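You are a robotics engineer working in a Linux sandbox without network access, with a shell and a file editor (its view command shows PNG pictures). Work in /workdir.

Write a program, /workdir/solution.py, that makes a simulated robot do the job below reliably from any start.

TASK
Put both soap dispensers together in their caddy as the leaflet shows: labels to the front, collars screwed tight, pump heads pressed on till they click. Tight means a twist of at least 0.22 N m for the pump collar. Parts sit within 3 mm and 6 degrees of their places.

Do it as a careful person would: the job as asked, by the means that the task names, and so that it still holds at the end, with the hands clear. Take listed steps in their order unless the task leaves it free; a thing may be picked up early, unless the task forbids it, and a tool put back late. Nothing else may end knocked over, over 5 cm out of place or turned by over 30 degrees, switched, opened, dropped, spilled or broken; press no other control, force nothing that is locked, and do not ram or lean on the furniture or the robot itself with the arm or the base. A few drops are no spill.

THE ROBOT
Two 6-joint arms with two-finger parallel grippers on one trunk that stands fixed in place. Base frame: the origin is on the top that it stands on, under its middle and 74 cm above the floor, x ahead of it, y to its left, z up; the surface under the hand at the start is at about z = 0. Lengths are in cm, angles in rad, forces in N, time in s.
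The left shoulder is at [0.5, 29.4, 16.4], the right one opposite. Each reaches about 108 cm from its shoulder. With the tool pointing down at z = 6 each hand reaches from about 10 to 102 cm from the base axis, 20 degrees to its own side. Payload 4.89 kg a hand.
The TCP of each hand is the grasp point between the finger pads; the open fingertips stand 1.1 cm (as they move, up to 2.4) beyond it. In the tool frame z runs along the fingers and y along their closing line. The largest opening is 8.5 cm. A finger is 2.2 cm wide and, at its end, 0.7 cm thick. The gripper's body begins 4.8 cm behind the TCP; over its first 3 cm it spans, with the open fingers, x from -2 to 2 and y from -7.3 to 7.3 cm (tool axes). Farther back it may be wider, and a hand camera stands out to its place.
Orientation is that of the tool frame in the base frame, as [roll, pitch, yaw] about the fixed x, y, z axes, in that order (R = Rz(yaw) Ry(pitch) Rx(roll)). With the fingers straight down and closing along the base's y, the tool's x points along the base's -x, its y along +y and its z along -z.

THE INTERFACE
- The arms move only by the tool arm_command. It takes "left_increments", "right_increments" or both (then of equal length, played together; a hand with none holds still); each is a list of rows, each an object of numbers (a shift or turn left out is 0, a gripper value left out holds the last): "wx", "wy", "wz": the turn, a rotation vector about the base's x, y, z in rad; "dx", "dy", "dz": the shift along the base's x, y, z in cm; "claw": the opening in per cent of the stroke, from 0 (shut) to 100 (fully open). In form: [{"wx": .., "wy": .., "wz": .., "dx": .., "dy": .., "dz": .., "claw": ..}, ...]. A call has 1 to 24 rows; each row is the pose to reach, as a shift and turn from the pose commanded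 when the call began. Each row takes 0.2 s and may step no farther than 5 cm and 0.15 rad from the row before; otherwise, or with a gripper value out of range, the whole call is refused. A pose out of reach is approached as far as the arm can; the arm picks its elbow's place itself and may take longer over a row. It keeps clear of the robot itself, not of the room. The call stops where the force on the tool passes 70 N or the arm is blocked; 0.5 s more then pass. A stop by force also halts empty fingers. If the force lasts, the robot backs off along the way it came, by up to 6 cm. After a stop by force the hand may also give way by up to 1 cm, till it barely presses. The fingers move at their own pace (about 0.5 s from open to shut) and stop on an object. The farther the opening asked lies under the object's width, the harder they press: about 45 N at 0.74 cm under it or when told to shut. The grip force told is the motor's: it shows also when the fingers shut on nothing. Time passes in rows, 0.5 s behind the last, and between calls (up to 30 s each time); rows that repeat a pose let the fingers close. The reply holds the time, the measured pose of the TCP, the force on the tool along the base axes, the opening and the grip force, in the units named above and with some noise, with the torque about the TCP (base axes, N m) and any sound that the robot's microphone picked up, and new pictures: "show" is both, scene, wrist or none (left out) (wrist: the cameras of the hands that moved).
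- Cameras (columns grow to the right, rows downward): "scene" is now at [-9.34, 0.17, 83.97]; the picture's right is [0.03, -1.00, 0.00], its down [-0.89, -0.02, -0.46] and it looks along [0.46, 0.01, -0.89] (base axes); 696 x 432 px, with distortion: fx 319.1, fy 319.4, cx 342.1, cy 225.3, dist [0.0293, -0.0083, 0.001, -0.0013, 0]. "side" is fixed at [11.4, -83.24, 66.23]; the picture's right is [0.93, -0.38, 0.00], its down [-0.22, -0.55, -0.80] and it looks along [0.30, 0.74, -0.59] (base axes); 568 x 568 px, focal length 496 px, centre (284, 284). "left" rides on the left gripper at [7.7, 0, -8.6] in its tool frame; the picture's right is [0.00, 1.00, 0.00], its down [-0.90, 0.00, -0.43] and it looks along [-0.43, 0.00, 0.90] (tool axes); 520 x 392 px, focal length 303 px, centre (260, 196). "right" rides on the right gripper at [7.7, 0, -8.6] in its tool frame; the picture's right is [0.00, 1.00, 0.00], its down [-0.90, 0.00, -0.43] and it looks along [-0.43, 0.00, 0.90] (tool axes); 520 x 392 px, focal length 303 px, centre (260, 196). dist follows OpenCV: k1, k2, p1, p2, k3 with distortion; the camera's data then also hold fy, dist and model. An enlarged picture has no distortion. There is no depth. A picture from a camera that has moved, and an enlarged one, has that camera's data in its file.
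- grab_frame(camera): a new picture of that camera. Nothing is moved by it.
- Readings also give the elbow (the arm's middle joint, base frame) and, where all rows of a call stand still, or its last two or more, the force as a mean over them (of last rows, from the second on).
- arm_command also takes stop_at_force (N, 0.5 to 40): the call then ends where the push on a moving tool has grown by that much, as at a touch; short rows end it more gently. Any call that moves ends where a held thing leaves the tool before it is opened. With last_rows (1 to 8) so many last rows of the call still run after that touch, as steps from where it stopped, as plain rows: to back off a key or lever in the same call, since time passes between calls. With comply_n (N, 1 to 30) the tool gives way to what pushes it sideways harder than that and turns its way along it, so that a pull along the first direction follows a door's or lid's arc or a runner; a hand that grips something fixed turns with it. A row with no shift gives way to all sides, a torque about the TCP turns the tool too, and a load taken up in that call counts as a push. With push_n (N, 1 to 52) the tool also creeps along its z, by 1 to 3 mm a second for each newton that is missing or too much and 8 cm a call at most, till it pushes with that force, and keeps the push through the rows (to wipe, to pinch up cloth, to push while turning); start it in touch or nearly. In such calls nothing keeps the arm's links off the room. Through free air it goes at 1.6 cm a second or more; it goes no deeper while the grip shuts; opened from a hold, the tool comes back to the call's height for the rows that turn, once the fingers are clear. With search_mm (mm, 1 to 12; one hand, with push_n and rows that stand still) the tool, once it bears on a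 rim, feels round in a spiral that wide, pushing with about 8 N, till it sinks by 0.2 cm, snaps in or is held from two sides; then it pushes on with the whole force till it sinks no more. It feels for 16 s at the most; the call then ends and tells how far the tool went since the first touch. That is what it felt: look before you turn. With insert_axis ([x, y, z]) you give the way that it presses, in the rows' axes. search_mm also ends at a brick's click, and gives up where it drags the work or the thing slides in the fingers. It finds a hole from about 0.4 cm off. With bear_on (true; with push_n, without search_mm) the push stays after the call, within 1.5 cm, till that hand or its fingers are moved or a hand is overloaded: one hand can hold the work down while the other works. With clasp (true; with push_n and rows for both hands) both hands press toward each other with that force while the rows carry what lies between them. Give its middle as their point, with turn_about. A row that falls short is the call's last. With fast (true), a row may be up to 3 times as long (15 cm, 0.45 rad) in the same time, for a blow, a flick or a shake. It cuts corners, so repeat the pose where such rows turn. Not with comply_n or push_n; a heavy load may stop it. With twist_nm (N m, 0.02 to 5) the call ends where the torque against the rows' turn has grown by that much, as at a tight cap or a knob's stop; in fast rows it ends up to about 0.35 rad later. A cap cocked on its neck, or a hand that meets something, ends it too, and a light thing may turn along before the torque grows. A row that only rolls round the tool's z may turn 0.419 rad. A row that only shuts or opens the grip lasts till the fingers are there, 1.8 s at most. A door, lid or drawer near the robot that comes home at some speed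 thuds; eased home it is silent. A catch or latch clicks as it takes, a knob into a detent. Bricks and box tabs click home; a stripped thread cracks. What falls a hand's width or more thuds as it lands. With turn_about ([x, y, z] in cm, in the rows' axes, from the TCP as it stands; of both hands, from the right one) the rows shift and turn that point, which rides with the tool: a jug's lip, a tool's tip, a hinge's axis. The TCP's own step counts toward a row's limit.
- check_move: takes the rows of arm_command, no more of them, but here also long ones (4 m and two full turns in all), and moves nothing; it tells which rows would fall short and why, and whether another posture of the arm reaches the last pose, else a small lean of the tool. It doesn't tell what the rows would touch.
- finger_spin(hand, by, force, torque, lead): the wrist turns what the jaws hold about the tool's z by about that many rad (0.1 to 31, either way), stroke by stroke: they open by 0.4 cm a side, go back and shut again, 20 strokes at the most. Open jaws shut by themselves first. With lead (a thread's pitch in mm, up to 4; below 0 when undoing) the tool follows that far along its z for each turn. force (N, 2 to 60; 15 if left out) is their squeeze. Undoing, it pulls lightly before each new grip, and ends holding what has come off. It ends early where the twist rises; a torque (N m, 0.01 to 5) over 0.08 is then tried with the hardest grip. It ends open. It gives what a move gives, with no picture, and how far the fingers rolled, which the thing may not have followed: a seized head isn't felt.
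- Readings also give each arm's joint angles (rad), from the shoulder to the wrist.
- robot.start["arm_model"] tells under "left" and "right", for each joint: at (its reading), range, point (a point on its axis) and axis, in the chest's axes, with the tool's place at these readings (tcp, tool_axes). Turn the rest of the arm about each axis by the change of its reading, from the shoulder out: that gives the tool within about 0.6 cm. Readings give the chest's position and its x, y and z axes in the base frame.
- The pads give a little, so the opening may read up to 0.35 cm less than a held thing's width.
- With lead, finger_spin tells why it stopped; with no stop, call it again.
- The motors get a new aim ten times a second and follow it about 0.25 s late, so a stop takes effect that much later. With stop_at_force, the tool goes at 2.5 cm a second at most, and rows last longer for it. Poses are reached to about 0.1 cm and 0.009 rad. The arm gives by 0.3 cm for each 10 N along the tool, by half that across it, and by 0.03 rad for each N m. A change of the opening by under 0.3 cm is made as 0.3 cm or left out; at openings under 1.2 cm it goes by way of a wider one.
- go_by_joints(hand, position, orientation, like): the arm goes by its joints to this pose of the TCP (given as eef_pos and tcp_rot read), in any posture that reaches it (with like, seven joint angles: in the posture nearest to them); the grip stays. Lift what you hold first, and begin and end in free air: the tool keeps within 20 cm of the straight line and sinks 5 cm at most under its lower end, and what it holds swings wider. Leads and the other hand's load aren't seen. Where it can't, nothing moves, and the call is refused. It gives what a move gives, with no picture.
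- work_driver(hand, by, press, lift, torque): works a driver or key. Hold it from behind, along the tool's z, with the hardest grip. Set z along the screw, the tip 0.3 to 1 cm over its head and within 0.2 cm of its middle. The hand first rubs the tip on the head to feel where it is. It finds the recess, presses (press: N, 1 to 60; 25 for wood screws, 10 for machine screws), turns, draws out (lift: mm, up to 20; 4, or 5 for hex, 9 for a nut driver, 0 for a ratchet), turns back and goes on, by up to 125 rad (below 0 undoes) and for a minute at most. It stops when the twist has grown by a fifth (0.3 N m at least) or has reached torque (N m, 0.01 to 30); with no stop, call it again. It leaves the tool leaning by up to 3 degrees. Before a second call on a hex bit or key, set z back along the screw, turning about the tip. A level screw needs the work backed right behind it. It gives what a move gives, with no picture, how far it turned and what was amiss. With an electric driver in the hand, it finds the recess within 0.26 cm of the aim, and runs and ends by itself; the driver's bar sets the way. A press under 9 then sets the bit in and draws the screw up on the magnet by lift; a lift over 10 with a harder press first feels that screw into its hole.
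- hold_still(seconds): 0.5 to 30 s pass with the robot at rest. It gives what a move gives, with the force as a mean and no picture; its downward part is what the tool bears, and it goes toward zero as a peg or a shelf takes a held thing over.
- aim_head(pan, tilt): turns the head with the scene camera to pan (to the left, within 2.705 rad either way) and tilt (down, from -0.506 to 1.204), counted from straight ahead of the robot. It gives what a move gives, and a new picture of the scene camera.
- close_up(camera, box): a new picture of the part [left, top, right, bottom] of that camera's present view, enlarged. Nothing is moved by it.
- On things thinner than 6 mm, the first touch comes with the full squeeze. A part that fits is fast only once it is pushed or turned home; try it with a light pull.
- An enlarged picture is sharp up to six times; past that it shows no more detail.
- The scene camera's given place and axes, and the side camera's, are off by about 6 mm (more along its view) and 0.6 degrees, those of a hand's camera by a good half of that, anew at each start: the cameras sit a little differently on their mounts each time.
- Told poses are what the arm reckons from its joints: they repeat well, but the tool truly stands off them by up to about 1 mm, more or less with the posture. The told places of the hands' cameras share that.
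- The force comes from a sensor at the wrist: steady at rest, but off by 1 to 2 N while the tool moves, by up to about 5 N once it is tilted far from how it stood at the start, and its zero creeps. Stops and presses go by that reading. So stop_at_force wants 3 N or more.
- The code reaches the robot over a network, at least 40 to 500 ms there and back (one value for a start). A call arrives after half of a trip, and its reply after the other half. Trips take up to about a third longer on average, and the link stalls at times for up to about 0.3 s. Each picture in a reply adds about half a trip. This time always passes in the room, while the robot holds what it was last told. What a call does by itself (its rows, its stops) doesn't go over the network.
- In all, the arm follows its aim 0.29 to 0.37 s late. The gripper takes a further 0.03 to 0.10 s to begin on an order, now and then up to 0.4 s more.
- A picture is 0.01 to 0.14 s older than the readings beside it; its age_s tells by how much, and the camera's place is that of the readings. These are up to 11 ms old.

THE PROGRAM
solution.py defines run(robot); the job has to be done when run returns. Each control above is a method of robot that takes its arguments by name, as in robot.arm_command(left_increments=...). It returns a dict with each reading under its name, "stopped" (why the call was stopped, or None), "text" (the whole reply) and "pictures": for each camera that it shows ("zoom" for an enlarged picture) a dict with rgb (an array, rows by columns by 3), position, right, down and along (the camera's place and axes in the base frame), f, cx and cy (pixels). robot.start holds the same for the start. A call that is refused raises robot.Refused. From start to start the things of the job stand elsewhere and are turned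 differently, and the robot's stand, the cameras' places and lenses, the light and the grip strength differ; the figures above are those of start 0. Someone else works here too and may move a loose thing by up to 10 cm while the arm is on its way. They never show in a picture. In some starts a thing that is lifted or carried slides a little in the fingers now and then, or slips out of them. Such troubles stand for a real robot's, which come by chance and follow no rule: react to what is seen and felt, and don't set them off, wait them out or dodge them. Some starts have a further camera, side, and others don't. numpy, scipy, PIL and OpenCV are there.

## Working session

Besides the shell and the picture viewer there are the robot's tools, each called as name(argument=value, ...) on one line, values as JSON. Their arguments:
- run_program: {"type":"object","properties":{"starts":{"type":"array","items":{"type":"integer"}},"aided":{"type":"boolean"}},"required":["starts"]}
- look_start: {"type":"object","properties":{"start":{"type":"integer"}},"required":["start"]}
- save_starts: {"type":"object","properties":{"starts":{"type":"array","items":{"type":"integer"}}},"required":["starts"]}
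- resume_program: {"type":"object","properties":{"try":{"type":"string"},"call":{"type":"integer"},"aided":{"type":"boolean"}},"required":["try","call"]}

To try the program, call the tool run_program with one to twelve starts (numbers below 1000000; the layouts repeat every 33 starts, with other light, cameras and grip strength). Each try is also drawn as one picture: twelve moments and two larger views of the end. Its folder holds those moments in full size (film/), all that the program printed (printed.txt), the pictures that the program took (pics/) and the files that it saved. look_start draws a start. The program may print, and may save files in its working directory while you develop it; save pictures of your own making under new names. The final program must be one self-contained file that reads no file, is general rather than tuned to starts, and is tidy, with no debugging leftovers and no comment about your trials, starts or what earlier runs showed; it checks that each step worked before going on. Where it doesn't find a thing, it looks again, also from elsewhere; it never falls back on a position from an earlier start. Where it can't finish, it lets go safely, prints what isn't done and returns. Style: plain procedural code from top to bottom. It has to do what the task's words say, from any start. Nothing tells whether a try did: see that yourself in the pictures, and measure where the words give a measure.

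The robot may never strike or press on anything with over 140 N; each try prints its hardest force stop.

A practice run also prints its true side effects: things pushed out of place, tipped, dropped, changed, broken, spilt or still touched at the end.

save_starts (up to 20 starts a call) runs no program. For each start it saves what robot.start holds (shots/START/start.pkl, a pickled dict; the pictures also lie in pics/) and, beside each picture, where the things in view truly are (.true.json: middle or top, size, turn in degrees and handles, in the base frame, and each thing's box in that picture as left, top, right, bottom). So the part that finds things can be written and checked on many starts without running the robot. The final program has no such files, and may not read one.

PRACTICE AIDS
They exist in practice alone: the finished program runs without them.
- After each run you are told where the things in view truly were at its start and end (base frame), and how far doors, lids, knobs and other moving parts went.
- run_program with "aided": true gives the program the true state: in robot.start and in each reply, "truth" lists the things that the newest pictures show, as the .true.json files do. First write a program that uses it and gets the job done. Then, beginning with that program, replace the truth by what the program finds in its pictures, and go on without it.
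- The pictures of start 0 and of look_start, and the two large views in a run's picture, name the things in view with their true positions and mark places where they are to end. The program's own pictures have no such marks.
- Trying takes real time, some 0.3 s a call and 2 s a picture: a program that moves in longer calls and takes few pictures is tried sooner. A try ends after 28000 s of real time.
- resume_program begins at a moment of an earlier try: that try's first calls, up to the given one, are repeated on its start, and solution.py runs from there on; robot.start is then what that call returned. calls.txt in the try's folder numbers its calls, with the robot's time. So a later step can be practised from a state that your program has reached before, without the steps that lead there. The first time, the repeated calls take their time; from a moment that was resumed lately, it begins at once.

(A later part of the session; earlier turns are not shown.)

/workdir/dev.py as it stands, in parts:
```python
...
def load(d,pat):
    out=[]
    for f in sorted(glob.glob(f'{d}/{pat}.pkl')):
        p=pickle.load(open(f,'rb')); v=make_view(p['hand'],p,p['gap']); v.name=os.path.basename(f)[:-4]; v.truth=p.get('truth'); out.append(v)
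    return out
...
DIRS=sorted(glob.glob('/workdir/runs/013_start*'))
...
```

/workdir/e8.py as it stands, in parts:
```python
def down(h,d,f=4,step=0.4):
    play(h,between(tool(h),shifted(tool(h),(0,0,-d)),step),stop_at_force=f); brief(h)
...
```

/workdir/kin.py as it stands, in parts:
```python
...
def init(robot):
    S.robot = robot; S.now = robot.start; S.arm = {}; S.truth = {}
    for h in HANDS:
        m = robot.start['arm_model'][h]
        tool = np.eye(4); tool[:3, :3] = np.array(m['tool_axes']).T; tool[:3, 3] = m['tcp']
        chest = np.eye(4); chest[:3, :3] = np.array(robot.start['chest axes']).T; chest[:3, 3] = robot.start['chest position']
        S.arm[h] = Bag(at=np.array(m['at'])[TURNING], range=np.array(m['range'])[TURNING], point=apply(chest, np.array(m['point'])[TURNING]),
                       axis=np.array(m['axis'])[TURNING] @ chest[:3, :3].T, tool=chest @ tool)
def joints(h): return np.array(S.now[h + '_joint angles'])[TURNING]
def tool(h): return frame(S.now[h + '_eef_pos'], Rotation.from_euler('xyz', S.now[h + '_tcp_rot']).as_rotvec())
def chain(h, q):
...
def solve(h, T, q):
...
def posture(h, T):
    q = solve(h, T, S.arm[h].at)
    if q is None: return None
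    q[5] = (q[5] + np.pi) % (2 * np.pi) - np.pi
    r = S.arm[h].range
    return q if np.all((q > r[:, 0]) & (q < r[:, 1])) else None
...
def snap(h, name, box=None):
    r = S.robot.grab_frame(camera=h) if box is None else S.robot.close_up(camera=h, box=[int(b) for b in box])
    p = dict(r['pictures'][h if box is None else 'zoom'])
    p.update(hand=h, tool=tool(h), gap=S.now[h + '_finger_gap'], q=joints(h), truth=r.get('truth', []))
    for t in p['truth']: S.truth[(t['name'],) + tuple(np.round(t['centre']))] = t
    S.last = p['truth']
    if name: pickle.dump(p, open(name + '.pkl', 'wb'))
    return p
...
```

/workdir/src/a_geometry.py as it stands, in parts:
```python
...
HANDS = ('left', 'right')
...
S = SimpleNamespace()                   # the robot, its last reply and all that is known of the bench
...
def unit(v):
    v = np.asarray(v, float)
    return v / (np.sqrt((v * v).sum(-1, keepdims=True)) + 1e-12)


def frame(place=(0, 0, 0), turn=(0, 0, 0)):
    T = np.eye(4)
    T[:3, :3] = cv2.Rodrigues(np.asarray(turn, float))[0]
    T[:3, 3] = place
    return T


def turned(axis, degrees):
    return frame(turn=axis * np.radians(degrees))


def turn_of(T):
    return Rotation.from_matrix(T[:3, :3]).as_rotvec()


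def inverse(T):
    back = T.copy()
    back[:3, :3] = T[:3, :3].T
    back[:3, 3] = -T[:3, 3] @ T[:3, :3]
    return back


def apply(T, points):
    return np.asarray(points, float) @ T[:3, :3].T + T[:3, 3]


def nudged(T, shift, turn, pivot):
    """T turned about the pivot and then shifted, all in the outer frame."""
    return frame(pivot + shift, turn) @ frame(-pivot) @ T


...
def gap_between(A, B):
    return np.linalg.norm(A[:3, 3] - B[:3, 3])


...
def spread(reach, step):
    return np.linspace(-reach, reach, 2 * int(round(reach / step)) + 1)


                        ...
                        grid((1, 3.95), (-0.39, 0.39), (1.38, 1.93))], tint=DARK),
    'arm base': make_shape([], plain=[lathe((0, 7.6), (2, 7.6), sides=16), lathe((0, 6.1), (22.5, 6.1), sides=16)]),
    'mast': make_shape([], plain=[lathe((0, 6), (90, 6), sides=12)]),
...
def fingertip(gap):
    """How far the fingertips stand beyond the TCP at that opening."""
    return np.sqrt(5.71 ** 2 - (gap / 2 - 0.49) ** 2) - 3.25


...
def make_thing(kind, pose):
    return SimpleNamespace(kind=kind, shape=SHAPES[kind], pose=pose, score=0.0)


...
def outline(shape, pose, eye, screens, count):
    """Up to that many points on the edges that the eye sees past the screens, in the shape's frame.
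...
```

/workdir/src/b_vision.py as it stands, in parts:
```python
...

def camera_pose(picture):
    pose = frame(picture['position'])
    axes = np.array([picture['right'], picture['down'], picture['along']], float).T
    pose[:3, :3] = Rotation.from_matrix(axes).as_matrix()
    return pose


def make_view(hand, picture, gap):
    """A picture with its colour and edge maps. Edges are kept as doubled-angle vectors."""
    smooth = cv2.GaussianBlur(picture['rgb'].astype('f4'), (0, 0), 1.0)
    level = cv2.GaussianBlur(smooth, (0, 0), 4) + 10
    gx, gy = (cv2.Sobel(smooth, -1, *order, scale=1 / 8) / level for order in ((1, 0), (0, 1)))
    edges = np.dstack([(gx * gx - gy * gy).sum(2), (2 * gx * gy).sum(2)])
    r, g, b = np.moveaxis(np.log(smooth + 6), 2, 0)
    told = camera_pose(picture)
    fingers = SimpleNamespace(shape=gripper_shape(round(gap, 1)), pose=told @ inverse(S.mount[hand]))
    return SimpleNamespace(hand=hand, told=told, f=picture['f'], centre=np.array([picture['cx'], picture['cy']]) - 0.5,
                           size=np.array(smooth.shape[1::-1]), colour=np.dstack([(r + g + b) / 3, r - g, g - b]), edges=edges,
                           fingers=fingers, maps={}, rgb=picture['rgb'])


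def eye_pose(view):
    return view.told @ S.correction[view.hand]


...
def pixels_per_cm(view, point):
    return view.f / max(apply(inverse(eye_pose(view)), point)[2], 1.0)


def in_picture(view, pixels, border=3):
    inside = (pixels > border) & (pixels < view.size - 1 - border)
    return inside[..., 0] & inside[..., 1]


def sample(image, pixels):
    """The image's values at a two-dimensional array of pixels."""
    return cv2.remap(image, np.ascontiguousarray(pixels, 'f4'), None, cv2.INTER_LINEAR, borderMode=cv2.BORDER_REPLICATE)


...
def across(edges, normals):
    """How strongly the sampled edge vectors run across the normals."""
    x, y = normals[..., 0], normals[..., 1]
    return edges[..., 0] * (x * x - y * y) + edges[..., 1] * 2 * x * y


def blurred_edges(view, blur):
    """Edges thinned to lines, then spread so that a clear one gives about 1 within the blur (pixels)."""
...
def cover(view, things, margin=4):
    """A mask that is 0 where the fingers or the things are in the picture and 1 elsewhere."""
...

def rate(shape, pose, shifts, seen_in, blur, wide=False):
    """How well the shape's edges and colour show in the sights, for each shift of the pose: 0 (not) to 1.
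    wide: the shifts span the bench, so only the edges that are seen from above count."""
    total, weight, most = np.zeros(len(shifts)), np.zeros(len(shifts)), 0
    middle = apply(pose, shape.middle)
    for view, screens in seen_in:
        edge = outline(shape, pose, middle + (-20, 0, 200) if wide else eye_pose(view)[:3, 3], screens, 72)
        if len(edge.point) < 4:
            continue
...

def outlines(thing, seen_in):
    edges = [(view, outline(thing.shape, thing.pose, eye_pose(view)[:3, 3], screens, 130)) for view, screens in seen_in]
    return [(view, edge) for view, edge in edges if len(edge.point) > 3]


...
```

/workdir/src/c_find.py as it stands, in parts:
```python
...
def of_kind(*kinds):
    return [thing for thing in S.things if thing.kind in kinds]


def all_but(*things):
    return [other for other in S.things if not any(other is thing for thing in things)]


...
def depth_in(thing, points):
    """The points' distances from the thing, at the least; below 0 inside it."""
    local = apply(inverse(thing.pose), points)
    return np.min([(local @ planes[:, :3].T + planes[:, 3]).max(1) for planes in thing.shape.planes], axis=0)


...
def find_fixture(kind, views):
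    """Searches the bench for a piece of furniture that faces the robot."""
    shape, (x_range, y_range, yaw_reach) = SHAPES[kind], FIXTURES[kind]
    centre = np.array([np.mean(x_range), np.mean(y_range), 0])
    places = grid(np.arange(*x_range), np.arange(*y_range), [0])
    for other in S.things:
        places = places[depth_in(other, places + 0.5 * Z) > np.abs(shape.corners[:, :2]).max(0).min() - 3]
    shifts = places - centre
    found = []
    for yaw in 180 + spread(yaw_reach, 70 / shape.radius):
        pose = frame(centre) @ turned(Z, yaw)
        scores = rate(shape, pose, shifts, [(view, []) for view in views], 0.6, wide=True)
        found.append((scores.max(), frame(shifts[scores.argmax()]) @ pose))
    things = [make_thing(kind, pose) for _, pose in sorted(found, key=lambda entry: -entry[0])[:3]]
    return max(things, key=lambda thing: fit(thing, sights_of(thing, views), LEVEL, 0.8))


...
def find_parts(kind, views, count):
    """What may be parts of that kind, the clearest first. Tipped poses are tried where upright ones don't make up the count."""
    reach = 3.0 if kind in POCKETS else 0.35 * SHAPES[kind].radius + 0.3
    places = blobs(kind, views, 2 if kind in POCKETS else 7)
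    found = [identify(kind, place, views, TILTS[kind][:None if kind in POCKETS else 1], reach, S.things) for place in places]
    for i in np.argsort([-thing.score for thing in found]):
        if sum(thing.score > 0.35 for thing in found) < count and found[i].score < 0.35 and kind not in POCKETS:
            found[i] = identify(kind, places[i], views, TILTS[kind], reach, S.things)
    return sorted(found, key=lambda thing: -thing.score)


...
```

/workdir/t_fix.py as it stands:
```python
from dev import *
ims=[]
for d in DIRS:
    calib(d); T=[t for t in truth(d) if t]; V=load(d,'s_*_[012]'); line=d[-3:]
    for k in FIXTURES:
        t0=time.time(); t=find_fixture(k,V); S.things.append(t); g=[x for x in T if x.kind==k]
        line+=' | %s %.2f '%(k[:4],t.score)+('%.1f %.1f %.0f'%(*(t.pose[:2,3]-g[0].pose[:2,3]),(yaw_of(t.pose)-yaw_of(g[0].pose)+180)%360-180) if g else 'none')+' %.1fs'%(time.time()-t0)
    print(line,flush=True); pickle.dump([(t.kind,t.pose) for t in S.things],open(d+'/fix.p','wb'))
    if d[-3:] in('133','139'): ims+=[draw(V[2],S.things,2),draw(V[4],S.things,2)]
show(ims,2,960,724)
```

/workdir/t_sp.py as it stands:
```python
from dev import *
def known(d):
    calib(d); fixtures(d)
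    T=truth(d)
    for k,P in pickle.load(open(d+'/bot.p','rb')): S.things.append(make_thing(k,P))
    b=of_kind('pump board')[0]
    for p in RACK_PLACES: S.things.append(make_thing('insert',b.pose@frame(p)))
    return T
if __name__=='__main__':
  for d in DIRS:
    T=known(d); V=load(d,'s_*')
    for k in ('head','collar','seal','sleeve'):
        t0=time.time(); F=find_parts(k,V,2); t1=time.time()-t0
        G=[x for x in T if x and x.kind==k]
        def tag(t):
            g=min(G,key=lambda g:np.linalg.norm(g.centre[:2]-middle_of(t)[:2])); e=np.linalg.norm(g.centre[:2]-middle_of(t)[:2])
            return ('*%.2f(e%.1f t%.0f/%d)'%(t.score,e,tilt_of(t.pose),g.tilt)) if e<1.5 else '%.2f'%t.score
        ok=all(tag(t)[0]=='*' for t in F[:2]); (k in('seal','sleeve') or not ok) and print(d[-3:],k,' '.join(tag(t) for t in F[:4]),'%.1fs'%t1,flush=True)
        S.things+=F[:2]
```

View /workdir/v/a.png

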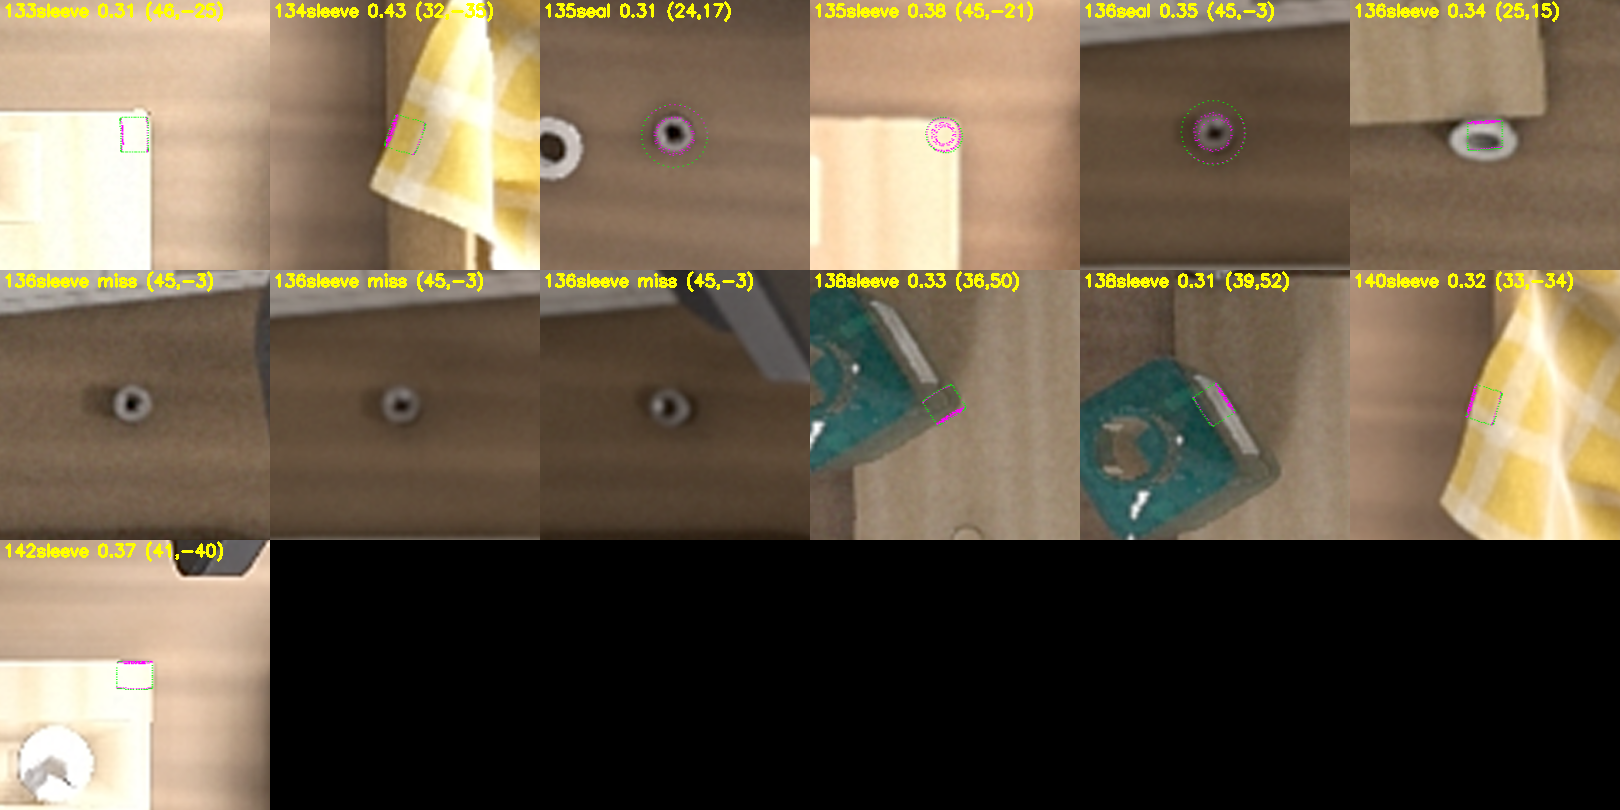

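```bash
cd /workdir && python - <<'E'
s=open('src/b_vision.py').read()
i=s.index('def rate('); j=s.index('def outlines(')
s=s[:i]+'''def support(shape, pose, shifts, view, edge, blur):
    """For each shift of the pose and each point of the edge: its pixel, and how well edges and colour bear it out (up to 1)."""
    back = inverse(eye_pose(view))
    to_eye = back @ pose
    local = (apply(to_eye, edge.point) + (shifts @ back[:3, :3].T)[:, None]).astype('f4')
    rays = local[..., :2] / np.maximum(local[..., 2:], 1)
    pixels = rays * np.float32(view.f) + view.centre.astype('f4')
    along = (edge.tangent @ to_eye[:3, :3].T).astype('f4')
    normals = (along[:, :2] - rays * along[:, 2:])[..., ::-1] * np.float32([1, -1])
    scale = pixels_per_cm(view, apply(pose, shape.middle))
    value = (across(sample(blurred_edges(view, blur * scale), pixels), normals) / (normals ** 2).sum(2)).clip(0, 1)
    rim = edge.outward.any(1)
    if shape.tint.any() and rim.any():
        out = (edge.outward[rim] @ to_eye[:3, :3].T).astype('f4')
        out = (out[:, :2] - rays[:, rim] * out[:, 2:]) * np.float32(max(1.5, (blur + 0.03 * shape.radius) * scale))
        contrast = (sample(view.colour, pixels[:, rim] - out) - sample(view.colour, pixels[:, rim] + out)) @ shape.tint
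        value[:, rim] = (value[:, rim] + contrast.clip(-1, 1)) / 2
    return pixels, value


def rate(shape, pose, shifts, seen_in, blur, strict=False):
    """How well the shape shows in the sights, for each shift of the pose: 0 (not) to 1.
    strict: the weaker half of the silhouette counts as much as all the rest."""
    total, weight, most = np.zeros(len(shifts)), np.zeros(len(shifts)), 0
    for view, screens in seen_in:
        edge = outline(shape, pose, eye_pose(view)[:3, 3], screens, 72)
        if len(edge.point) > 3:
            pixels, value = support(shape, pose, shifts, view, edge, blur)
            inside, scale = in_picture(view, pixels), pixels_per_cm(view, apply(pose, shape.middle))
            rim = np.sort(value[0, inside[0] & edge.outward.any(1)])
            if strict and len(rim) > 3:
                value = (value + rim[:len(rim) // 2].mean()) / 2
            total += (value * inside).mean(1) * edge.share * scale
            weight += inside.mean(1) * edge.share * scale
            most = max(most, scale)
    return total / (weight + 0.25 * most + 1e-9)


def score_of(thing, seen_in):
    return rate(thing.shape, thing.pose, np.zeros((1, 3)), seen_in, 0.03, strict=True)[0]


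'''+s[j:]
open('src/b_vision.py','w').write(s)
s=open('src/c_find.py').read()
i=s.index("    found = []\n    for yaw in 180"); j=s.index("    things = [make_thing(kind, pose) for _, pose in sorted(found, key=lambda entry: -entry[0])[:3]]")
s=s[:i]+'''    masks, found = [cover(view, []) for view in views], []
    for yaw in 180 + spread(yaw_reach, 70 / shape.radius):
        pose = frame(centre) @ turned(Z, yaw)
        edge = outline(shape, pose, centre + (-20, 0, 200), [], 60)
        total, weight = 0, 15
        for view, mask in zip(views, masks):
            pixels, value = support(shape, pose, shifts, view, edge, 0.6)
            shown = sample(mask, pixels)
            total, weight = total + (value * shown).sum(1), weight + shown.sum(1)
        found.append(((total / weight).max(), frame(shifts[(total / weight).argmax()]) @ pose))
'''+s[j:]
s=s.replace("thing.score > 0.35 for","thing.score > 0.3 for").replace("found[i].score < 0.35","found[i].score < 0.3")
open('src/c_find.py','w').write(s)
E
sed -i 's/(k in(.seal.,.sleeve.) or not ok) and //; s/F\[:4\]/F[:3]/' t_sp.py; export OPENBLAS_NUM_THREADS=1; python t_fix.py > o1.txt & python t_sp.py | awk '{printf "%s%s",$0,(NR%2?" || ":"\n")}' | sed 's/ t0\/0//g'; wait; cat o1.txt
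```

```text
132 head *0.36(e0.1 t10/0) *0.30(e0.2) 0.18 14.0s || 132 collar *0.42(e0.3) *0.39(e0.2) 0.06 1.3s
132 seal *0.48(e0.2) *0.43(e0.2) 0.09 1.5s || 132 sleeve 0.27 *0.19(e0.2) *0.18(e0.2) 3.7s
133 head *0.40(e0.1) *0.37(e0.1) 0.18 3.2s || 133 collar *0.51(e0.0) *0.47(e0.1) 0.22 1.1s
133 seal *0.44(e0.1) *0.37(e0.1 t44/44) 0.09 2.0s || 133 sleeve 0.28 *0.25(e0.2) *0.23(e0.1) 3.3s
134 head *0.31(e0.0) *0.28(e0.0) 0.17 13.0s || 134 collar *0.42(e0.1) *0.40(e0.1) 0.23 1.2s
134 seal *0.53(e0.3) *0.45(e0.2) 0.10 1.6s || 134 sleeve *0.29(e0.1) *0.26(e0.2) 0.22 4.4s
135 head *0.34(e0.1) *0.33(e0.1 t175/0) 0.16 4.7s || 135 collar *0.43(e0.1) *0.43(e0.2) 0.06 1.2s
135 seal *0.58(e0.2) *0.55(e0.1) 0.18 1.5s || 135 sleeve *0.40(e0.2) *0.36(e0.1) 0.31 1.5s
136 head *0.39(e0.1) *0.35(e0.1) 0.18 3.5s || 136 collar *0.42(e0.1) *0.38(e0.1) 0.05 1.1s
136 seal *0.52(e0.2) *0.30(e0.2 t0/42) 0.19 1.4s || 136 sleeve *0.40(e0.1) *0.25(e0.2) 0.19 2.9s
137 head *0.35(e0.1) *0.33(e0.1) 0.13 3.3s || 137 collar *0.48(e0.1 t10/0) *0.41(e0.0) 0.15 1.3s
137 seal *0.53(e0.1) *0.49(e0.1) 0.09 1.5s || 137 sleeve *0.28(e0.1) *0.24(e0.2) 0.14 3.9s
138 head *0.36(e0.1) *0.35(e0.2) 0.18 2.8s || 138 collar *0.48(e0.1) *0.39(e0.1) 0.08 1.2s
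138 seal *0.54(e0.0) *0.38(e0.2 t39/39) 0.16 2.0s || 138 sleeve *0.24(e0.1) *0.21(e0.1) 0.18 3.5s
139 head *0.36(e0.0) *0.32(e0.1) 0.13 3.6s || 139 collar *0.45(e0.1) *0.34(e0.1) 0.10 1.1s
139 seal *0.58(e0.2) *0.57(e0.2) 0.17 1.3s || 139 sleeve *0.43(e0.2 t18/0) *0.34(e0.2) 0.11 1.4s
140 head *0.42(e0.1) *0.40(e0.1) 0.10 3.4s || 140 collar *0.49(e0.0) *0.42(e0.1) 0.06 0.9s
140 seal *0.52(e0.1) *0.49(e0.1) 0.13 1.5s || 140 sleeve *0.38(e0.2 t15/0) *0.19(e0.1) 0.16 2.9s
141 head *0.37(e0.1) *0.36(e0.1) 0.17 3.0s || 141 collar *0.48(e0.1) *0.48(e0.1) 0.05 1.0s
141 seal *0.58(e0.1) *0.54(e0.1) 0.15 1.2s || 141 sleeve *0.40(e0.1 t12/0) *0.31(e0.1) 0.07 1.3s
142 head *0.35(e0.1) *0.35(e0.1) 0.19 3.1s || 142 collar *0.51(e0.1) *0.38(e0.0) 0.11 1.3s
142 seal *0.63(e0.1) *0.56(e0.1) 0.16 1.5s || 142 sleeve *0.28(e0.1) *0.23(e0.1) 0.20 3.7s
143 head *0.38(e0.1) *0.37(e0.2) 0.12 3.7s || 143 collar *0.46(e0.1) *0.45(e0.1) 0.11 1.2s
143 seal *0.59(e0.2) *0.57(e0.1) 0.12 1.3s || 143 sleeve *0.31(e0.1) *0.26(e0.2) 0.16 2.8s
132 | cadd 0.41 -0.1 -0.0 -0 2.4s | pump 0.49 -0.1 0.1 0 1.1s | bott 0.62 -0.1 -0.2 -0 1.9s | leaf 0.36 0.0 0.1 -0 2.2s | bask 0.05 -1.1 1.6 -12 0.7s
133 | cadd 0.60 0.0 -0.1 0 2.6s | pump 0.49 0.1 -0.1 0 1.3s | bott 0.59 -0.0 -0.1 -0 1.2s | leaf 0.39 0.1 0.0 0 2.2s | bask 0.31 -0.0 0.1 -2 0.9s
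134 | cadd 0.49 -0.0 -0.2 0 2.1s | pump 0.46 0.0 -0.1 1 1.2s | bott 0.70 -0.0 -0.3 -0 1.3s | leaf 0.36 -0.2 -0.2 -1 2.0s | bask 0.32 0.1 0.1 -0 0.9s
135 | cadd 0.64 0.0 0.1 -0 2.1s | pump 0.57 0.0 0.0 -1 1.6s | bott 0.70 -0.1 0.2 0 1.2s | leaf 0.43 -0.0 0.3 -0 2.1s | bask 0.29 -0.1 0.3 -0 0.9s
136 | cadd 0.56 -0.0 0.1 0 2.0s | pump 0.55 0.0 0.0 0 0.9s | bott 0.56 -0.1 0.2 0 1.7s | leaf 0.41 0.1 0.1 0 1.9s | bask 0.16 -0.2 1.2 -3 0.7s
137 | cadd 0.60 -0.0 -0.1 1 1.6s | pump 0.56 0.0 -0.1 0 1.2s | bott 0.62 -0.0 -0.2 0 1.2s | leaf 0.40 0.1 -0.1 0 1.9s | bask 0.34 0.1 0.5 -0 1.1s
138 | cadd 0.59 0.0 0.0 -0 2.1s | pump 0.54 0.0 0.0 0 1.6s | bott 0.53 -0.2 -0.0 0 0.9s | leaf 0.45 0.1 0.2 0 1.8s | bask 0.31 -0.0 0.2 -0 0.8s
139 | cadd 0.60 -0.2 -0.1 0 2.1s | pump 0.58 -0.1 -0.0 0 1.4s | bott 0.61 -0.2 -0.0 0 1.3s | leaf 0.45 -0.1 0.0 0 2.1s | bask 0.27 0.1 0.3 0 1.0s
140 | cadd 0.61 -0.0 -0.1 -0 2.3s | pump 0.60 0.0 -0.1 -0 1.4s | bott 0.69 -0.1 -0.1 -0 1.4s | leaf 0.40 0.1 -0.2 0 2.2s | bask 0.25 -0.2 0.4 -2 0.9s
141 | cadd 0.63 0.0 0.1 -1 2.0s | pump 0.60 0.0 0.0 -0 1.0s | bott 0.72 -0.0 0.1 0 1.5s | leaf 0.40 0.1 -0.1 0 2.0s | bask 0.07 -0.0 2.2 -0 0.6s
142 | cadd 0.60 0.1 -0.1 0 1.9s | pump 0.42 0.1 -0.0 0 1.1s | bott 0.69 0.0 -0.1 0 1.8s | leaf 0.39 0.1 -0.0 0 2.4s | bask 0.03 -0.4 2.6 -13 0.6s
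143 | cadd 0.64 0.0 -0.2 0 2.2s | pump 0.50 0.1 -0.2 0 1.5s | bott 0.50 -0.1 -0.2 0 1.1s | leaf 0.39 0.0 -0.1 0 2.1s | bask 0.31 -0.0 0.0 -1 1.1s
```

```bash
cd /workdir && cat > src/d_arms.py <<'E'


# ---------------------------------------------------------------- the arms and the room they need
# The robot is taken as balls: rows of x, y, z and radius.

TURNING = [0, 1, 3, 4, 5, 6]
DOWNWARD = turned(Y, 180)
SNUG, ROOMY = 0.08, 2.0


def tool_pose(hand):
    return frame(S.reply[hand + '_eef_pos'], Rotation.from_euler('xyz', S.reply[hand + '_tcp_rot']).as_rotvec())


def joints_of(hand):
    return np.array(S.reply[hand + '_joint angles'])[TURNING]


def gap_of(hand):
    return S.reply[hand + '_finger_gap']


def other_hand(hand):
    return HANDS[hand == 'left']


def beads(start, end, radius):
    count = int(np.linalg.norm(np.subtract(end, start)) / radius) + 2
    return np.c_[np.linspace(start, end, count), np.full(count, radius)]


def make_arm(hand):
    start, model = S.robot.start, S.robot.start['arm_model'][hand]
    chest = frame_from_axes(start['chest position'], start['chest axes'])
    tool = chest @ frame_from_axes(model['tcp'], model['tool_axes'])
    points, axes = apply(chest, np.array(model['point'])[TURNING]), unit(np.array(model['axis'])[TURNING] @ chest[:3, :3].T)
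    twists = np.zeros((6, 4, 4))
    twists[:, :3, :3], twists[:, :3, 3] = np.cross(np.eye(3), axes[:, None]), np.cross(points, axes)
    base, shoulder, elbow, wrist, knee, heel = points
    side = unit(shoulder - base)
    parts = [beads(base + 4 * side, shoulder + 2 * side, 6.3),
             np.r_[beads(shoulder, elbow + 13 * side, 5.5), beads(elbow + 2 * side, elbow + 14 * side, 5.8)],
             beads(elbow, wrist, 4.3), beads(wrist - 2 * side, knee, 4.6), beads(knee, heel, 5.0)]
    limits = np.array(model['range'])[TURNING] + (0.1, -0.1)
    limits[2, 0], limits[4] = 0.3, (0.4, np.pi - 0.4)
    return SimpleNamespace(at=np.array(model['at'])[TURNING], limits=limits, points=points, axes=axes, twists=twists, tool=tool,
                           balls=np.vstack(parts), link=np.repeat(range(5), [len(part) for part in parts]))


def link_poses(arm, joints):
    """For each posture, how each link has moved from the model's posture."""
    turn = (np.atleast_2d(joints) - arm.at).T[..., None, None]
    twists = arm.twists[:, None]
    steps = np.eye(4) + np.sin(turn) * twists + (1 - np.cos(turn)) * (twists @ twists)
    return np.stack(list(itertools.accumulate(steps, np.matmul)), 1)


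def carried_by(poses, points):
    return (poses[..., :3, :3] @ points[..., :3, None])[..., 0] + poses[..., :3, 3]


def postures(hand, poses):
    """Joint angles for each of the tool poses, elbow up as at the start, and whether they reach it."""
    arm = S.arms[hand]
    joints = np.tile(arm.at, (len(poses), 1))
    for _ in range(30):
        links = link_poses(arm, joints)
        tools = links[:, 5] @ arm.tool
        turn = Rotation.from_matrix(poses[:, :3, :3] @ tools[:, :3, :3].swapaxes(1, 2)).as_rotvec()
        error = np.c_[poses[:, :3, 3] - tools[:, :3, 3], 20 * turn]
        if np.abs(error).max() < 0.005:
            break
        axes = (links[..., :3, :3] @ arm.axes[..., None])[..., 0]
        J = np.dstack([np.cross(axes, tools[:, None, :3, 3] - carried_by(links, arm.points)), 20 * axes])
        step = np.linalg.solve(J @ J.swapaxes(1, 2) + 0.5 * np.eye(6), J @ error[..., None])[..., 0]
        joints += step / np.maximum(1, 2.5 * np.abs(step).max(1, keepdims=True))
        joints[:, :5] = joints[:, :5].clip(*arm.limits[:5].T)
    joints[:, 5] = (joints[:, 5] + np.pi) % (2 * np.pi) - np.pi
    return joints, (np.abs(error).max(1) < 0.05) & (np.abs(joints[:, 5]) < arm.limits[5, 1])


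@functools.lru_cache(None)
def gripper_balls(gap):
    tip, y = fingertip(gap), gap / 2
    finger = [beads((x, y + 0.35, tip - 0.35), (x, y + 0.35, tip - 3.4), 0.35)[::2] for x in (-0.75, -0.25, 0.25, 0.75)]
    finger += [beads((x, y + 0.95, tip - 0.95), (x, y + 0.95, tip - 3.4), 0.4)[::2] for x in (-0.4, 0.4)]
    finger += [beads((x, y + 1.3, tip - 4.8), (x, y + 2.2, tip - 4.8), 1.15) for x in (-0.8, 0.8)]
    finger += [beads((x, y + 2.4, tip - 5.8), (x, 5.7, -8.5), 1.5) for x in (-0.6, 0.6)]
    finger = np.vstack(finger)
    palm = [beads((x, -2.2, -5.5), (x, 2.2, -5.5), 0.8)[::2] for x in (-1.3, 0, 1.3)] + [beads((0, -2.2, -8), (0, 2.2, -8), 2.5)]
    body = [beads((0, 0, -12.5), (0, 0, -21), 4.3), [(-4.4, 0, -10.5, 2.6), (5, 0, -11, 2.3), (8.4, 0, -10.2, 2.9)]]
    return np.vstack([finger, finger * (1, -1, 1, 1), *palm, *body])


def tool_balls(hand, gap):
    """The gripper and what it holds, in the tool frame."""
    balls = gripper_balls(round(gap, 1))
    if S.held and S.held.hand == hand:
        points = S.held.shape.point[::len(S.held.shape.point) // 70 + 1]
        balls = np.r_[balls, np.c_[apply(S.held.grip, points), np.zeros(len(points))]]
    return balls


def room_among(things, centres, radii, reach=ROOMY + 1):
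    """How far each ball is from the nearest of the things, up to the reach."""
    shape = centres.shape[:-1]
    centres, radii = centres.reshape(-1, 3), np.broadcast_to(radii, shape).ravel()
    room = np.full(len(centres), reach)
    for thing in things:
        corners = apply(thing.pose, thing.shape.corners)
        outside = np.maximum(corners.min(0) - centres, centres - corners.max(0)).clip(0)
        distance = np.sqrt(np.einsum('ij,ij->i', outside, outside))
        near = np.flatnonzero(distance - radii < reach)
        if len(near):
            depth = depth_in(thing, centres[near])
            room[near] = np.minimum(room[near], np.where(distance[near] > 0, np.maximum(depth, distance[near]), depth) - radii[near])
    return room.reshape(shape)


def room_between(centres, radii, other_centres, other_radii):
    squares = ((centres ** 2).sum(-1)[..., None] + (other_centres ** 2).sum(-1)[..., None, :]
               - 2 * centres @ other_centres.swapaxes(-1, -2))
    return (np.sqrt(squares.clip(0)) - other_radii).min(-1) - radii


def arm_centres(hand, joints):
    arm = S.arms[hand]
    return carried_by(link_poses(arm, joints)[:, arm.link], arm.balls)


def tool_room(poses, balls, things):
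    centres = carried_by(poses[:, None], balls)
    return np.minimum(room_among(things, centres, balls[:, 3]), centres[..., 2] - balls[:, 3])


def room_at(hand, poses, joints, gap, things, both_arms=False):
    """For each tool pose and each ball of that arm: its distance from the things, the bench top and the rest of the robot."""
    arm, balls = S.arms[hand], tool_balls(hand, gap)
    centres = np.hstack([arm_centres(hand, joints), carried_by(poses[:, None], balls)])
    radii, link = np.r_[arm.balls[:, 3], balls[:, 3]], np.r_[arm.link, np.full(len(balls), 5)]
    room = np.minimum(room_among([thing for thing in things if thing.kind != 'arm base'], centres, radii), centres[..., 2] - radii)
    room[:, link > 1] = np.minimum(room[:, link > 1], room_among(of_kind('arm base'), centres[:, link > 1], radii[link > 1]))
    for far, near in ((link > 2, link < 2), (link == 5, link == 2)):
        room[:, far] = np.minimum(room[:, far], room_between(centres[:, far], radii[far], centres[:, near], radii[near]))
    if both_arms:
        other = other_hand(hand)
        hand_balls = tool_balls(other, gap_of(other))
        other_centres = np.r_[arm_centres(other, joints_of(other))[0], apply(tool_pose(other), hand_balls[:, :3])]
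        room = np.minimum(room, room_between(centres, radii, other_centres, np.r_[S.arms[other].balls[:, 3], hand_balls[:, 3]]) - 1.5)
    return room


def effort(hand, poses, gap, things):
    """For each tool pose, how far, cramped and awkward it is for that arm; infinite where it can't be taken."""
    poses = np.reshape(poses, (-1, 4, 4))
    cost = np.full(len(poses), np.inf)
    if len(poses):
        joints, reached = postures(hand, poses)
        poses, joints, arm = poses[reached], joints[reached], S.arms[hand]
        room = room_at(hand, poses, joints, gap, things)
        way = np.abs(joints - joints_of(hand)) @ (0.6, 0.2, 0.2, 0.2, 0.2, 0.15)
        cramped = (ROOMY - room[:, :len(arm.balls)].min(1, initial=ROOMY))
        awkward = (np.abs(joints[:, [0, 4, 5]] - (0, np.pi / 2, 0)) - (0.7, 0.6, 2.2)).clip(0) @ (4, 2, 2)
        cost[reached] = np.where(room.min(1, initial=ROOMY) > SNUG, way + cramped + awkward, np.inf)
    return cost


def straight(start, goal, step=4.4, angle=0.135):
    """Poses along the straight way, no farther apart than that."""
    shift, turn = goal[:3, 3] - start[:3, 3], turn_of(goal @ inverse(start))
    count = int(max(np.linalg.norm(shift) / step, np.linalg.norm(turn) / angle)) + 1
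    return [nudged(start, shift * k / count, turn * k / count, start[:3, 3]) for k in range(1, count + 1)]


def swing(hand, start, goal):
    """Poses along the way on which the joints turn evenly from one posture to the other."""
    arm = S.arms[hand]
    fine = link_poses(arm, np.linspace(start, goal, 300))[:, 5] @ arm.tool
    shifts = np.linalg.norm(np.diff(fine[:, :3, 3], axis=0), axis=1)
    turns = Rotation.from_matrix(fine[1:, :3, :3] @ fine[:-1, :3, :3].swapaxes(1, 2)).magnitude()
    run = np.cumsum(np.maximum(shifts / 4.1, turns / 0.125))
    count = int(run[-1]) + 1
    return list(fine[1:][np.searchsorted(run, np.arange(1, count + 1) / count * run[-1] - 1e-9)])


def raised(pose, balls, level):
    """The pose, lifted if need be till the balls are above the level."""
    return frame(Z * max(0, level - (apply(pose, balls[:, :3])[:, 2] - balls[:, 3]).min())) @ pose


def route(hand, goal, gap):
    """Tool poses that lead to the goal clear of everything: up, across and down. None if there is no such way."""
    start, balls, things = tool_pose(hand), tool_balls(hand, gap), all_but(S.held)
    middle = frame((40, 22 if hand == 'left' else -22, 42)) @ DOWNWARD
    levels = ([0] if gap_between(start, goal) < 5 else []) + [19, 27, 35, 10]
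    for level, via in [(level, []) for level in levels] + [(level, [middle]) for level in (19, 30, 10)]:
        stations = np.array([raised(start, balls, level), *via, raised(goal, balls, level)])
        joints = postures(hand, stations)[0]
        poses = [start] + (straight(start, stations[0]) if gap_between(start, stations[0]) > 0.1 else [])
        for here, there in zip(joints, joints[1:]):
            poses += swing(hand, here, there)
        poses = np.array(poses + straight(poses[-1], goal))
        joints, reached = postures(hand, poses)
        room = room_at(hand, poses, joints, gap, things, both_arms=True)
        wanted = np.minimum(ROOMY, np.minimum(room[0], room[-1])) - 0.3
        if reached[3:].all() and room[-1].min() > 0 and (room > wanted).all() and np.abs(np.diff(joints, axis=0)).max() < 0.8:
            return list(poses[1:])
    return None
E
python - <<'E'
s=open('/workdir/src/a_geometry.py').read()
s=s.replace('''def turned(axis, degrees):''','''def frame_from_axes(place, axes):
    return frame(place, Rotation.from_matrix(np.transpose(axes)).as_rotvec())


def turned(axis, degrees):''')
open('/workdir/src/a_geometry.py','w').write(s)
s=open('/workdir/src/b_vision.py').read()
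i=s.index('def camera_pose'); j=s.index('def make_view')
s=s[:i]+'''def camera_pose(picture):
    return frame_from_axes(picture['position'], [picture['right'], picture['down'], picture['along']])


'''+s[j:]
open('/workdir/src/b_vision.py','w').write(s)
E
cat > /tmp/q.py <<'E'
import sys; sys.path.insert(0,'/workdir')
from t_sp import *
st=pickle.load(open('/workdir/shots/1/start.pkl','rb')); S.robot=SimpleNamespace(start=st); S.reply=st; S.held=None
S.arms={h:make_arm(h) for h in HANDS}
d=DIRS[1]; known(d)
rng=np.random.default_rng(0)
for h in HANDS:
    a=S.arms[h]; print(len(a.balls),len(gripper_balls(3.0)),a.limits.T)
    q=rng.uniform(a.limits[:,0],a.limits[:,1],(20000,6)); P=link_poses(a,q)[:,5]@a.tool
    w=P[:,:3,3]-24.2*P[:,:3,2]
    ok=(P[:,2,2]<-.35)&(P[:,0,3]>10)&(P[:,2,3]>0)&(P[:,2,3]<45)&(abs(q[:,0])<1.5)
    hd=np.c_[np.cos(q[:,0]),np.sin(q[:,0])*(-1 if h=='left' else 1)]
    ok&=((w[:,:2]-a.points[0,:2])*hd).sum(1)>3
    P=P[ok];q=q[ok]; t0=time.time(); j,r=postures(h,P); print(h,len(P),r.mean(),(abs(j-q).max(1)<.02).mean(),time.time()-t0)
    t0=time.time(); c=effort(h,P,3.0,S.things); print(np.isfinite(c).mean(),time.time()-t0)
    t0=time.time(); R=route(h,frame((34,10 if h=='left' else -15,24))@turned(Z,90)@DOWNWARD,3.0); print(R and len(R),time.time()-t0)
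# mast
p=st['pictures']['scene']; 
for uv in ((346,355),):
    st0=pickle.load(open('/workdir/shots/0/start.pkl','rb')); p=st0['pictures']['scene']; C=camera_pose(p)
    for u,v in ((346,355),(326,355),(367,355),(346,338),(346,372),(335,318),(358,318)):
        r=C[:3,:3]@((u-p['cx'])/p['f'],(v-p['cy'])/p['f'],1); print((u,v),(C[:3,3]-r*C[2,3]/r[2]).round(1))
E
OPENBLAS_NUM_THREADS=1 python /tmp/q.py; python - <<'E'
import cv2
a=cv2.imread('/workdir/start0/pics/000_side.png'); cv2.imwrite('/workdir/v/a.png',cv2.resize(a,None,fx=1.6,fy=1.6))
E
```

```text
36 105 [[-2.867 -1.558  0.3   -1.052  0.4   -2.954]
 [ 2.867  1.855  2.762  4.665  2.742  2.954]]
left 1040 0.9990384615384615 0.9971153846153846 0.33688855171203613
0.7153846153846154 0.6632320880889893
14 0.026742935180664062
36 105 [[-2.867 -1.558  0.3   -1.052  0.4   -2.954]
 [ 2.867  1.855  2.762  4.665  2.742  2.954]]
right 1067 0.993439550140581 0.993439550140581 0.4742894172668457
0.7169634489222118 0.7342987060546875
14 0.025652408599853516
(346, 355) [-1.2 -0.6  0. ]
(326, 355) [-1.4  4.3  0. ]
(367, 355) [-1.1 -5.7  0. ]
(346, 338) [ 2.7 -0.5  0. ]
(346, 372) [-5.  -0.7  0. ]
(335, 318) [7.6 2.4 0. ]
(358, 318) [ 7.7 -3.5  0. ]
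```

View /workdir/v/a.png

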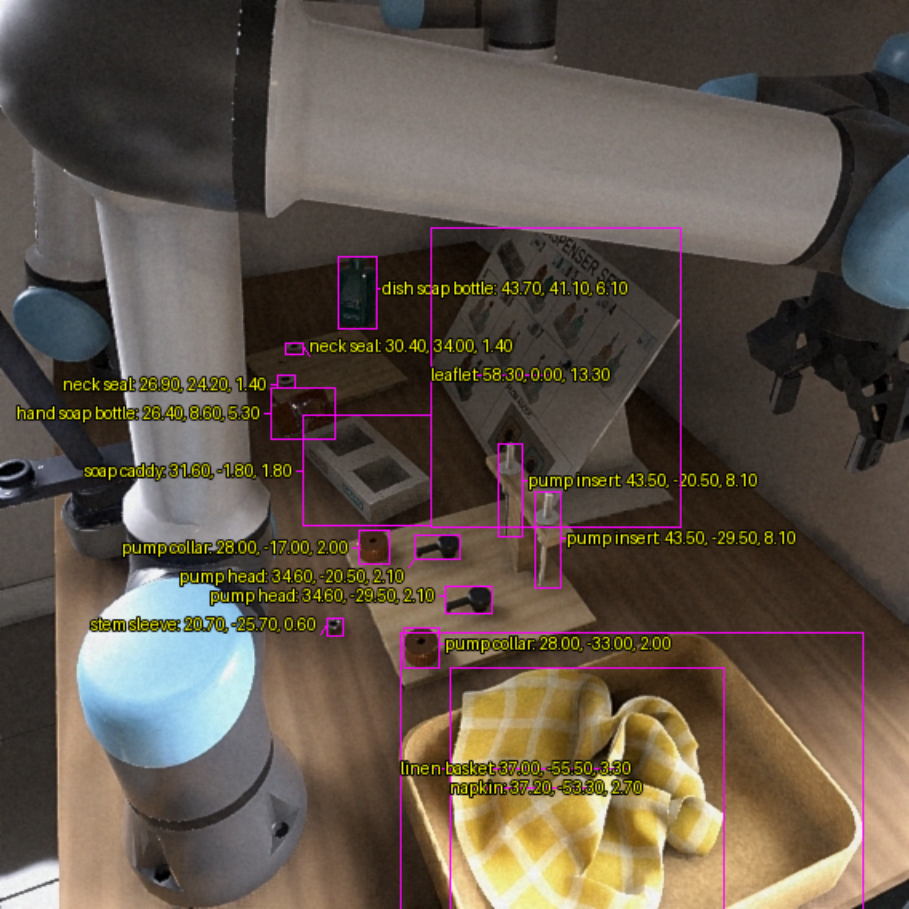

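```bash
cd /workdir && grep -h -E "\|" runs/009_start1/printed.txt runs/010_start1/printed.txt runs/012_start1/printed.txt | cut -c1-420 | sort | uniq | head -20; sed -n 1,60p runs/012_start1/solution.py | tail -1; grep -n -A14 "def main\|def run" e8.py | cut -c1-200 | head -50
```

```text
   | ["right hand out of reach, approached as far as the arm can: row 2 (row 2: the arm can't take that pose from this posture; short by 3.7 cm and 0.0 rad)"]
   | ['heard: snap']
   | ['left hand out of reach, approached as far as the arm can: row 1 (row 1: joint 6 at its end (1 is at the shoulder); short by 0.2 cm and 0.122 rad)', 'stops so far: 1']
   | ['left hand out of reach, approached as far as the arm can: row 1 (row 1: joint 6 at its end (1 is at the shoulder); short by 0.2 cm and 0.14 rad)', 'stops so far: 1']
   | ['left hand out of reach, approached as far as the arm can: row 1 (row 1: joint 6 at its end (1 is at the shoulder); short by 0.3 cm and 0.122 rad)', 'stops so far: 1']
   | ['left hand out of reach, approached as far as the arm can: row 1 (row 1: joint 6 at its end (1 is at the shoulder); short by 0.3 cm and 0.14 rad)', 'stops so far: 1']
   | ['left hand out of reach, approached as far as the arm can: row 1 (row 1: joint 6 at its end (1 is at the shoulder); short by 0.7 cm and 0.122 rad)', 'stops so far: 1']
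   | ['left hand out of reach, approached as far as the arm can: row 1 (row 1: joint 6 at its end (1 is at the shoulder); short by 0.7 cm and 0.14 rad)', 'stops so far: 1']
   | ['left hand out of reach, approached as far as the arm can: row 1 (row 1: joint 6 at its end (1 is at the shoulder); short by 1.1 cm and 0.14 rad)', 'stops so far: 1']
   | ['left hand out of reach, approached as far as the arm can: row 1 (row 1: joint 6 at its end (1 is at the shoulder); short by 1.2 cm and 0.122 rad)', 'stops so far: 1']
   | ['left hand out of reach, approached as far as the arm can: row 2 (row 2: joint 6 at its end (1 is at the shoulder); short by 0.2 cm and 0.052 rad)', 'stops so far: 1']
   | ['stopped in row 3 (left hand): the torque grew by the amount asked; the commanded pose is now the measured one']
   | ['stopped in row 4 (left hand): the torque grew by the amount asked; the commanded pose is now the measured one']
   | ['stopped in row 6 (left hand): the torque grew by the amount asked; the commanded pose is now the measured one']
   | ['stops so far: 1', 'fingers rolled: 19.024', 'strokes: 7']
   | ['stops so far: 1', 'fingers rolled: 3.316', 'strokes: 2', 'stopped: the grip shut on nothing']
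   | ['stops so far: 1']
        rows.append(dict(zip(('dx', 'dy', 'dz', 'wx', 'wy', 'wz'), map(float, v))))
3:def run(robot):
4-    st=pickle.load(open('/workdir/shots/1/start.pkl','rb'))
5-    init(Bag(start=st)); S.robot=robot; h='left'
6-    S.now=robot.hold_still(seconds=0.5)
7-    x0,y0=34.0,5.39
8-    up(h,8); swing(h,D(x0,y0,20,30)); line(h,D(x0,y0,13.7,30),4.6); grip(h,0)
9-    for k in range(3):
10-        T=tool(h)
11-        play(h,[T@frame(w=(0,0,0.02*(i+1))) for i in range(12)],twist_nm=0.27); brief(h)
12-        S.now=robot.hold_still(seconds=1); brief(h)
13-        zm(h,(x0,y0,12),6,None);tr('collar');tr('caddy');tr('dish')
14-        if abs(S.now[h+'_torque'][2])>0.24: break
15-    grip(h,4.6); up(h,7); zm(h,(x0,y0,13),6,'d_done');tr('collar');tr('caddy');tr('dish');tr('insert')
16-    x,y=20.1,-2.7
17-    swing(h,D(x,y,22),3); line(h,D(x,y,2.7)); grip(h,0.9); zm(h,[x,y,0.8],4,'e_grip'); tr('sleeve')
```

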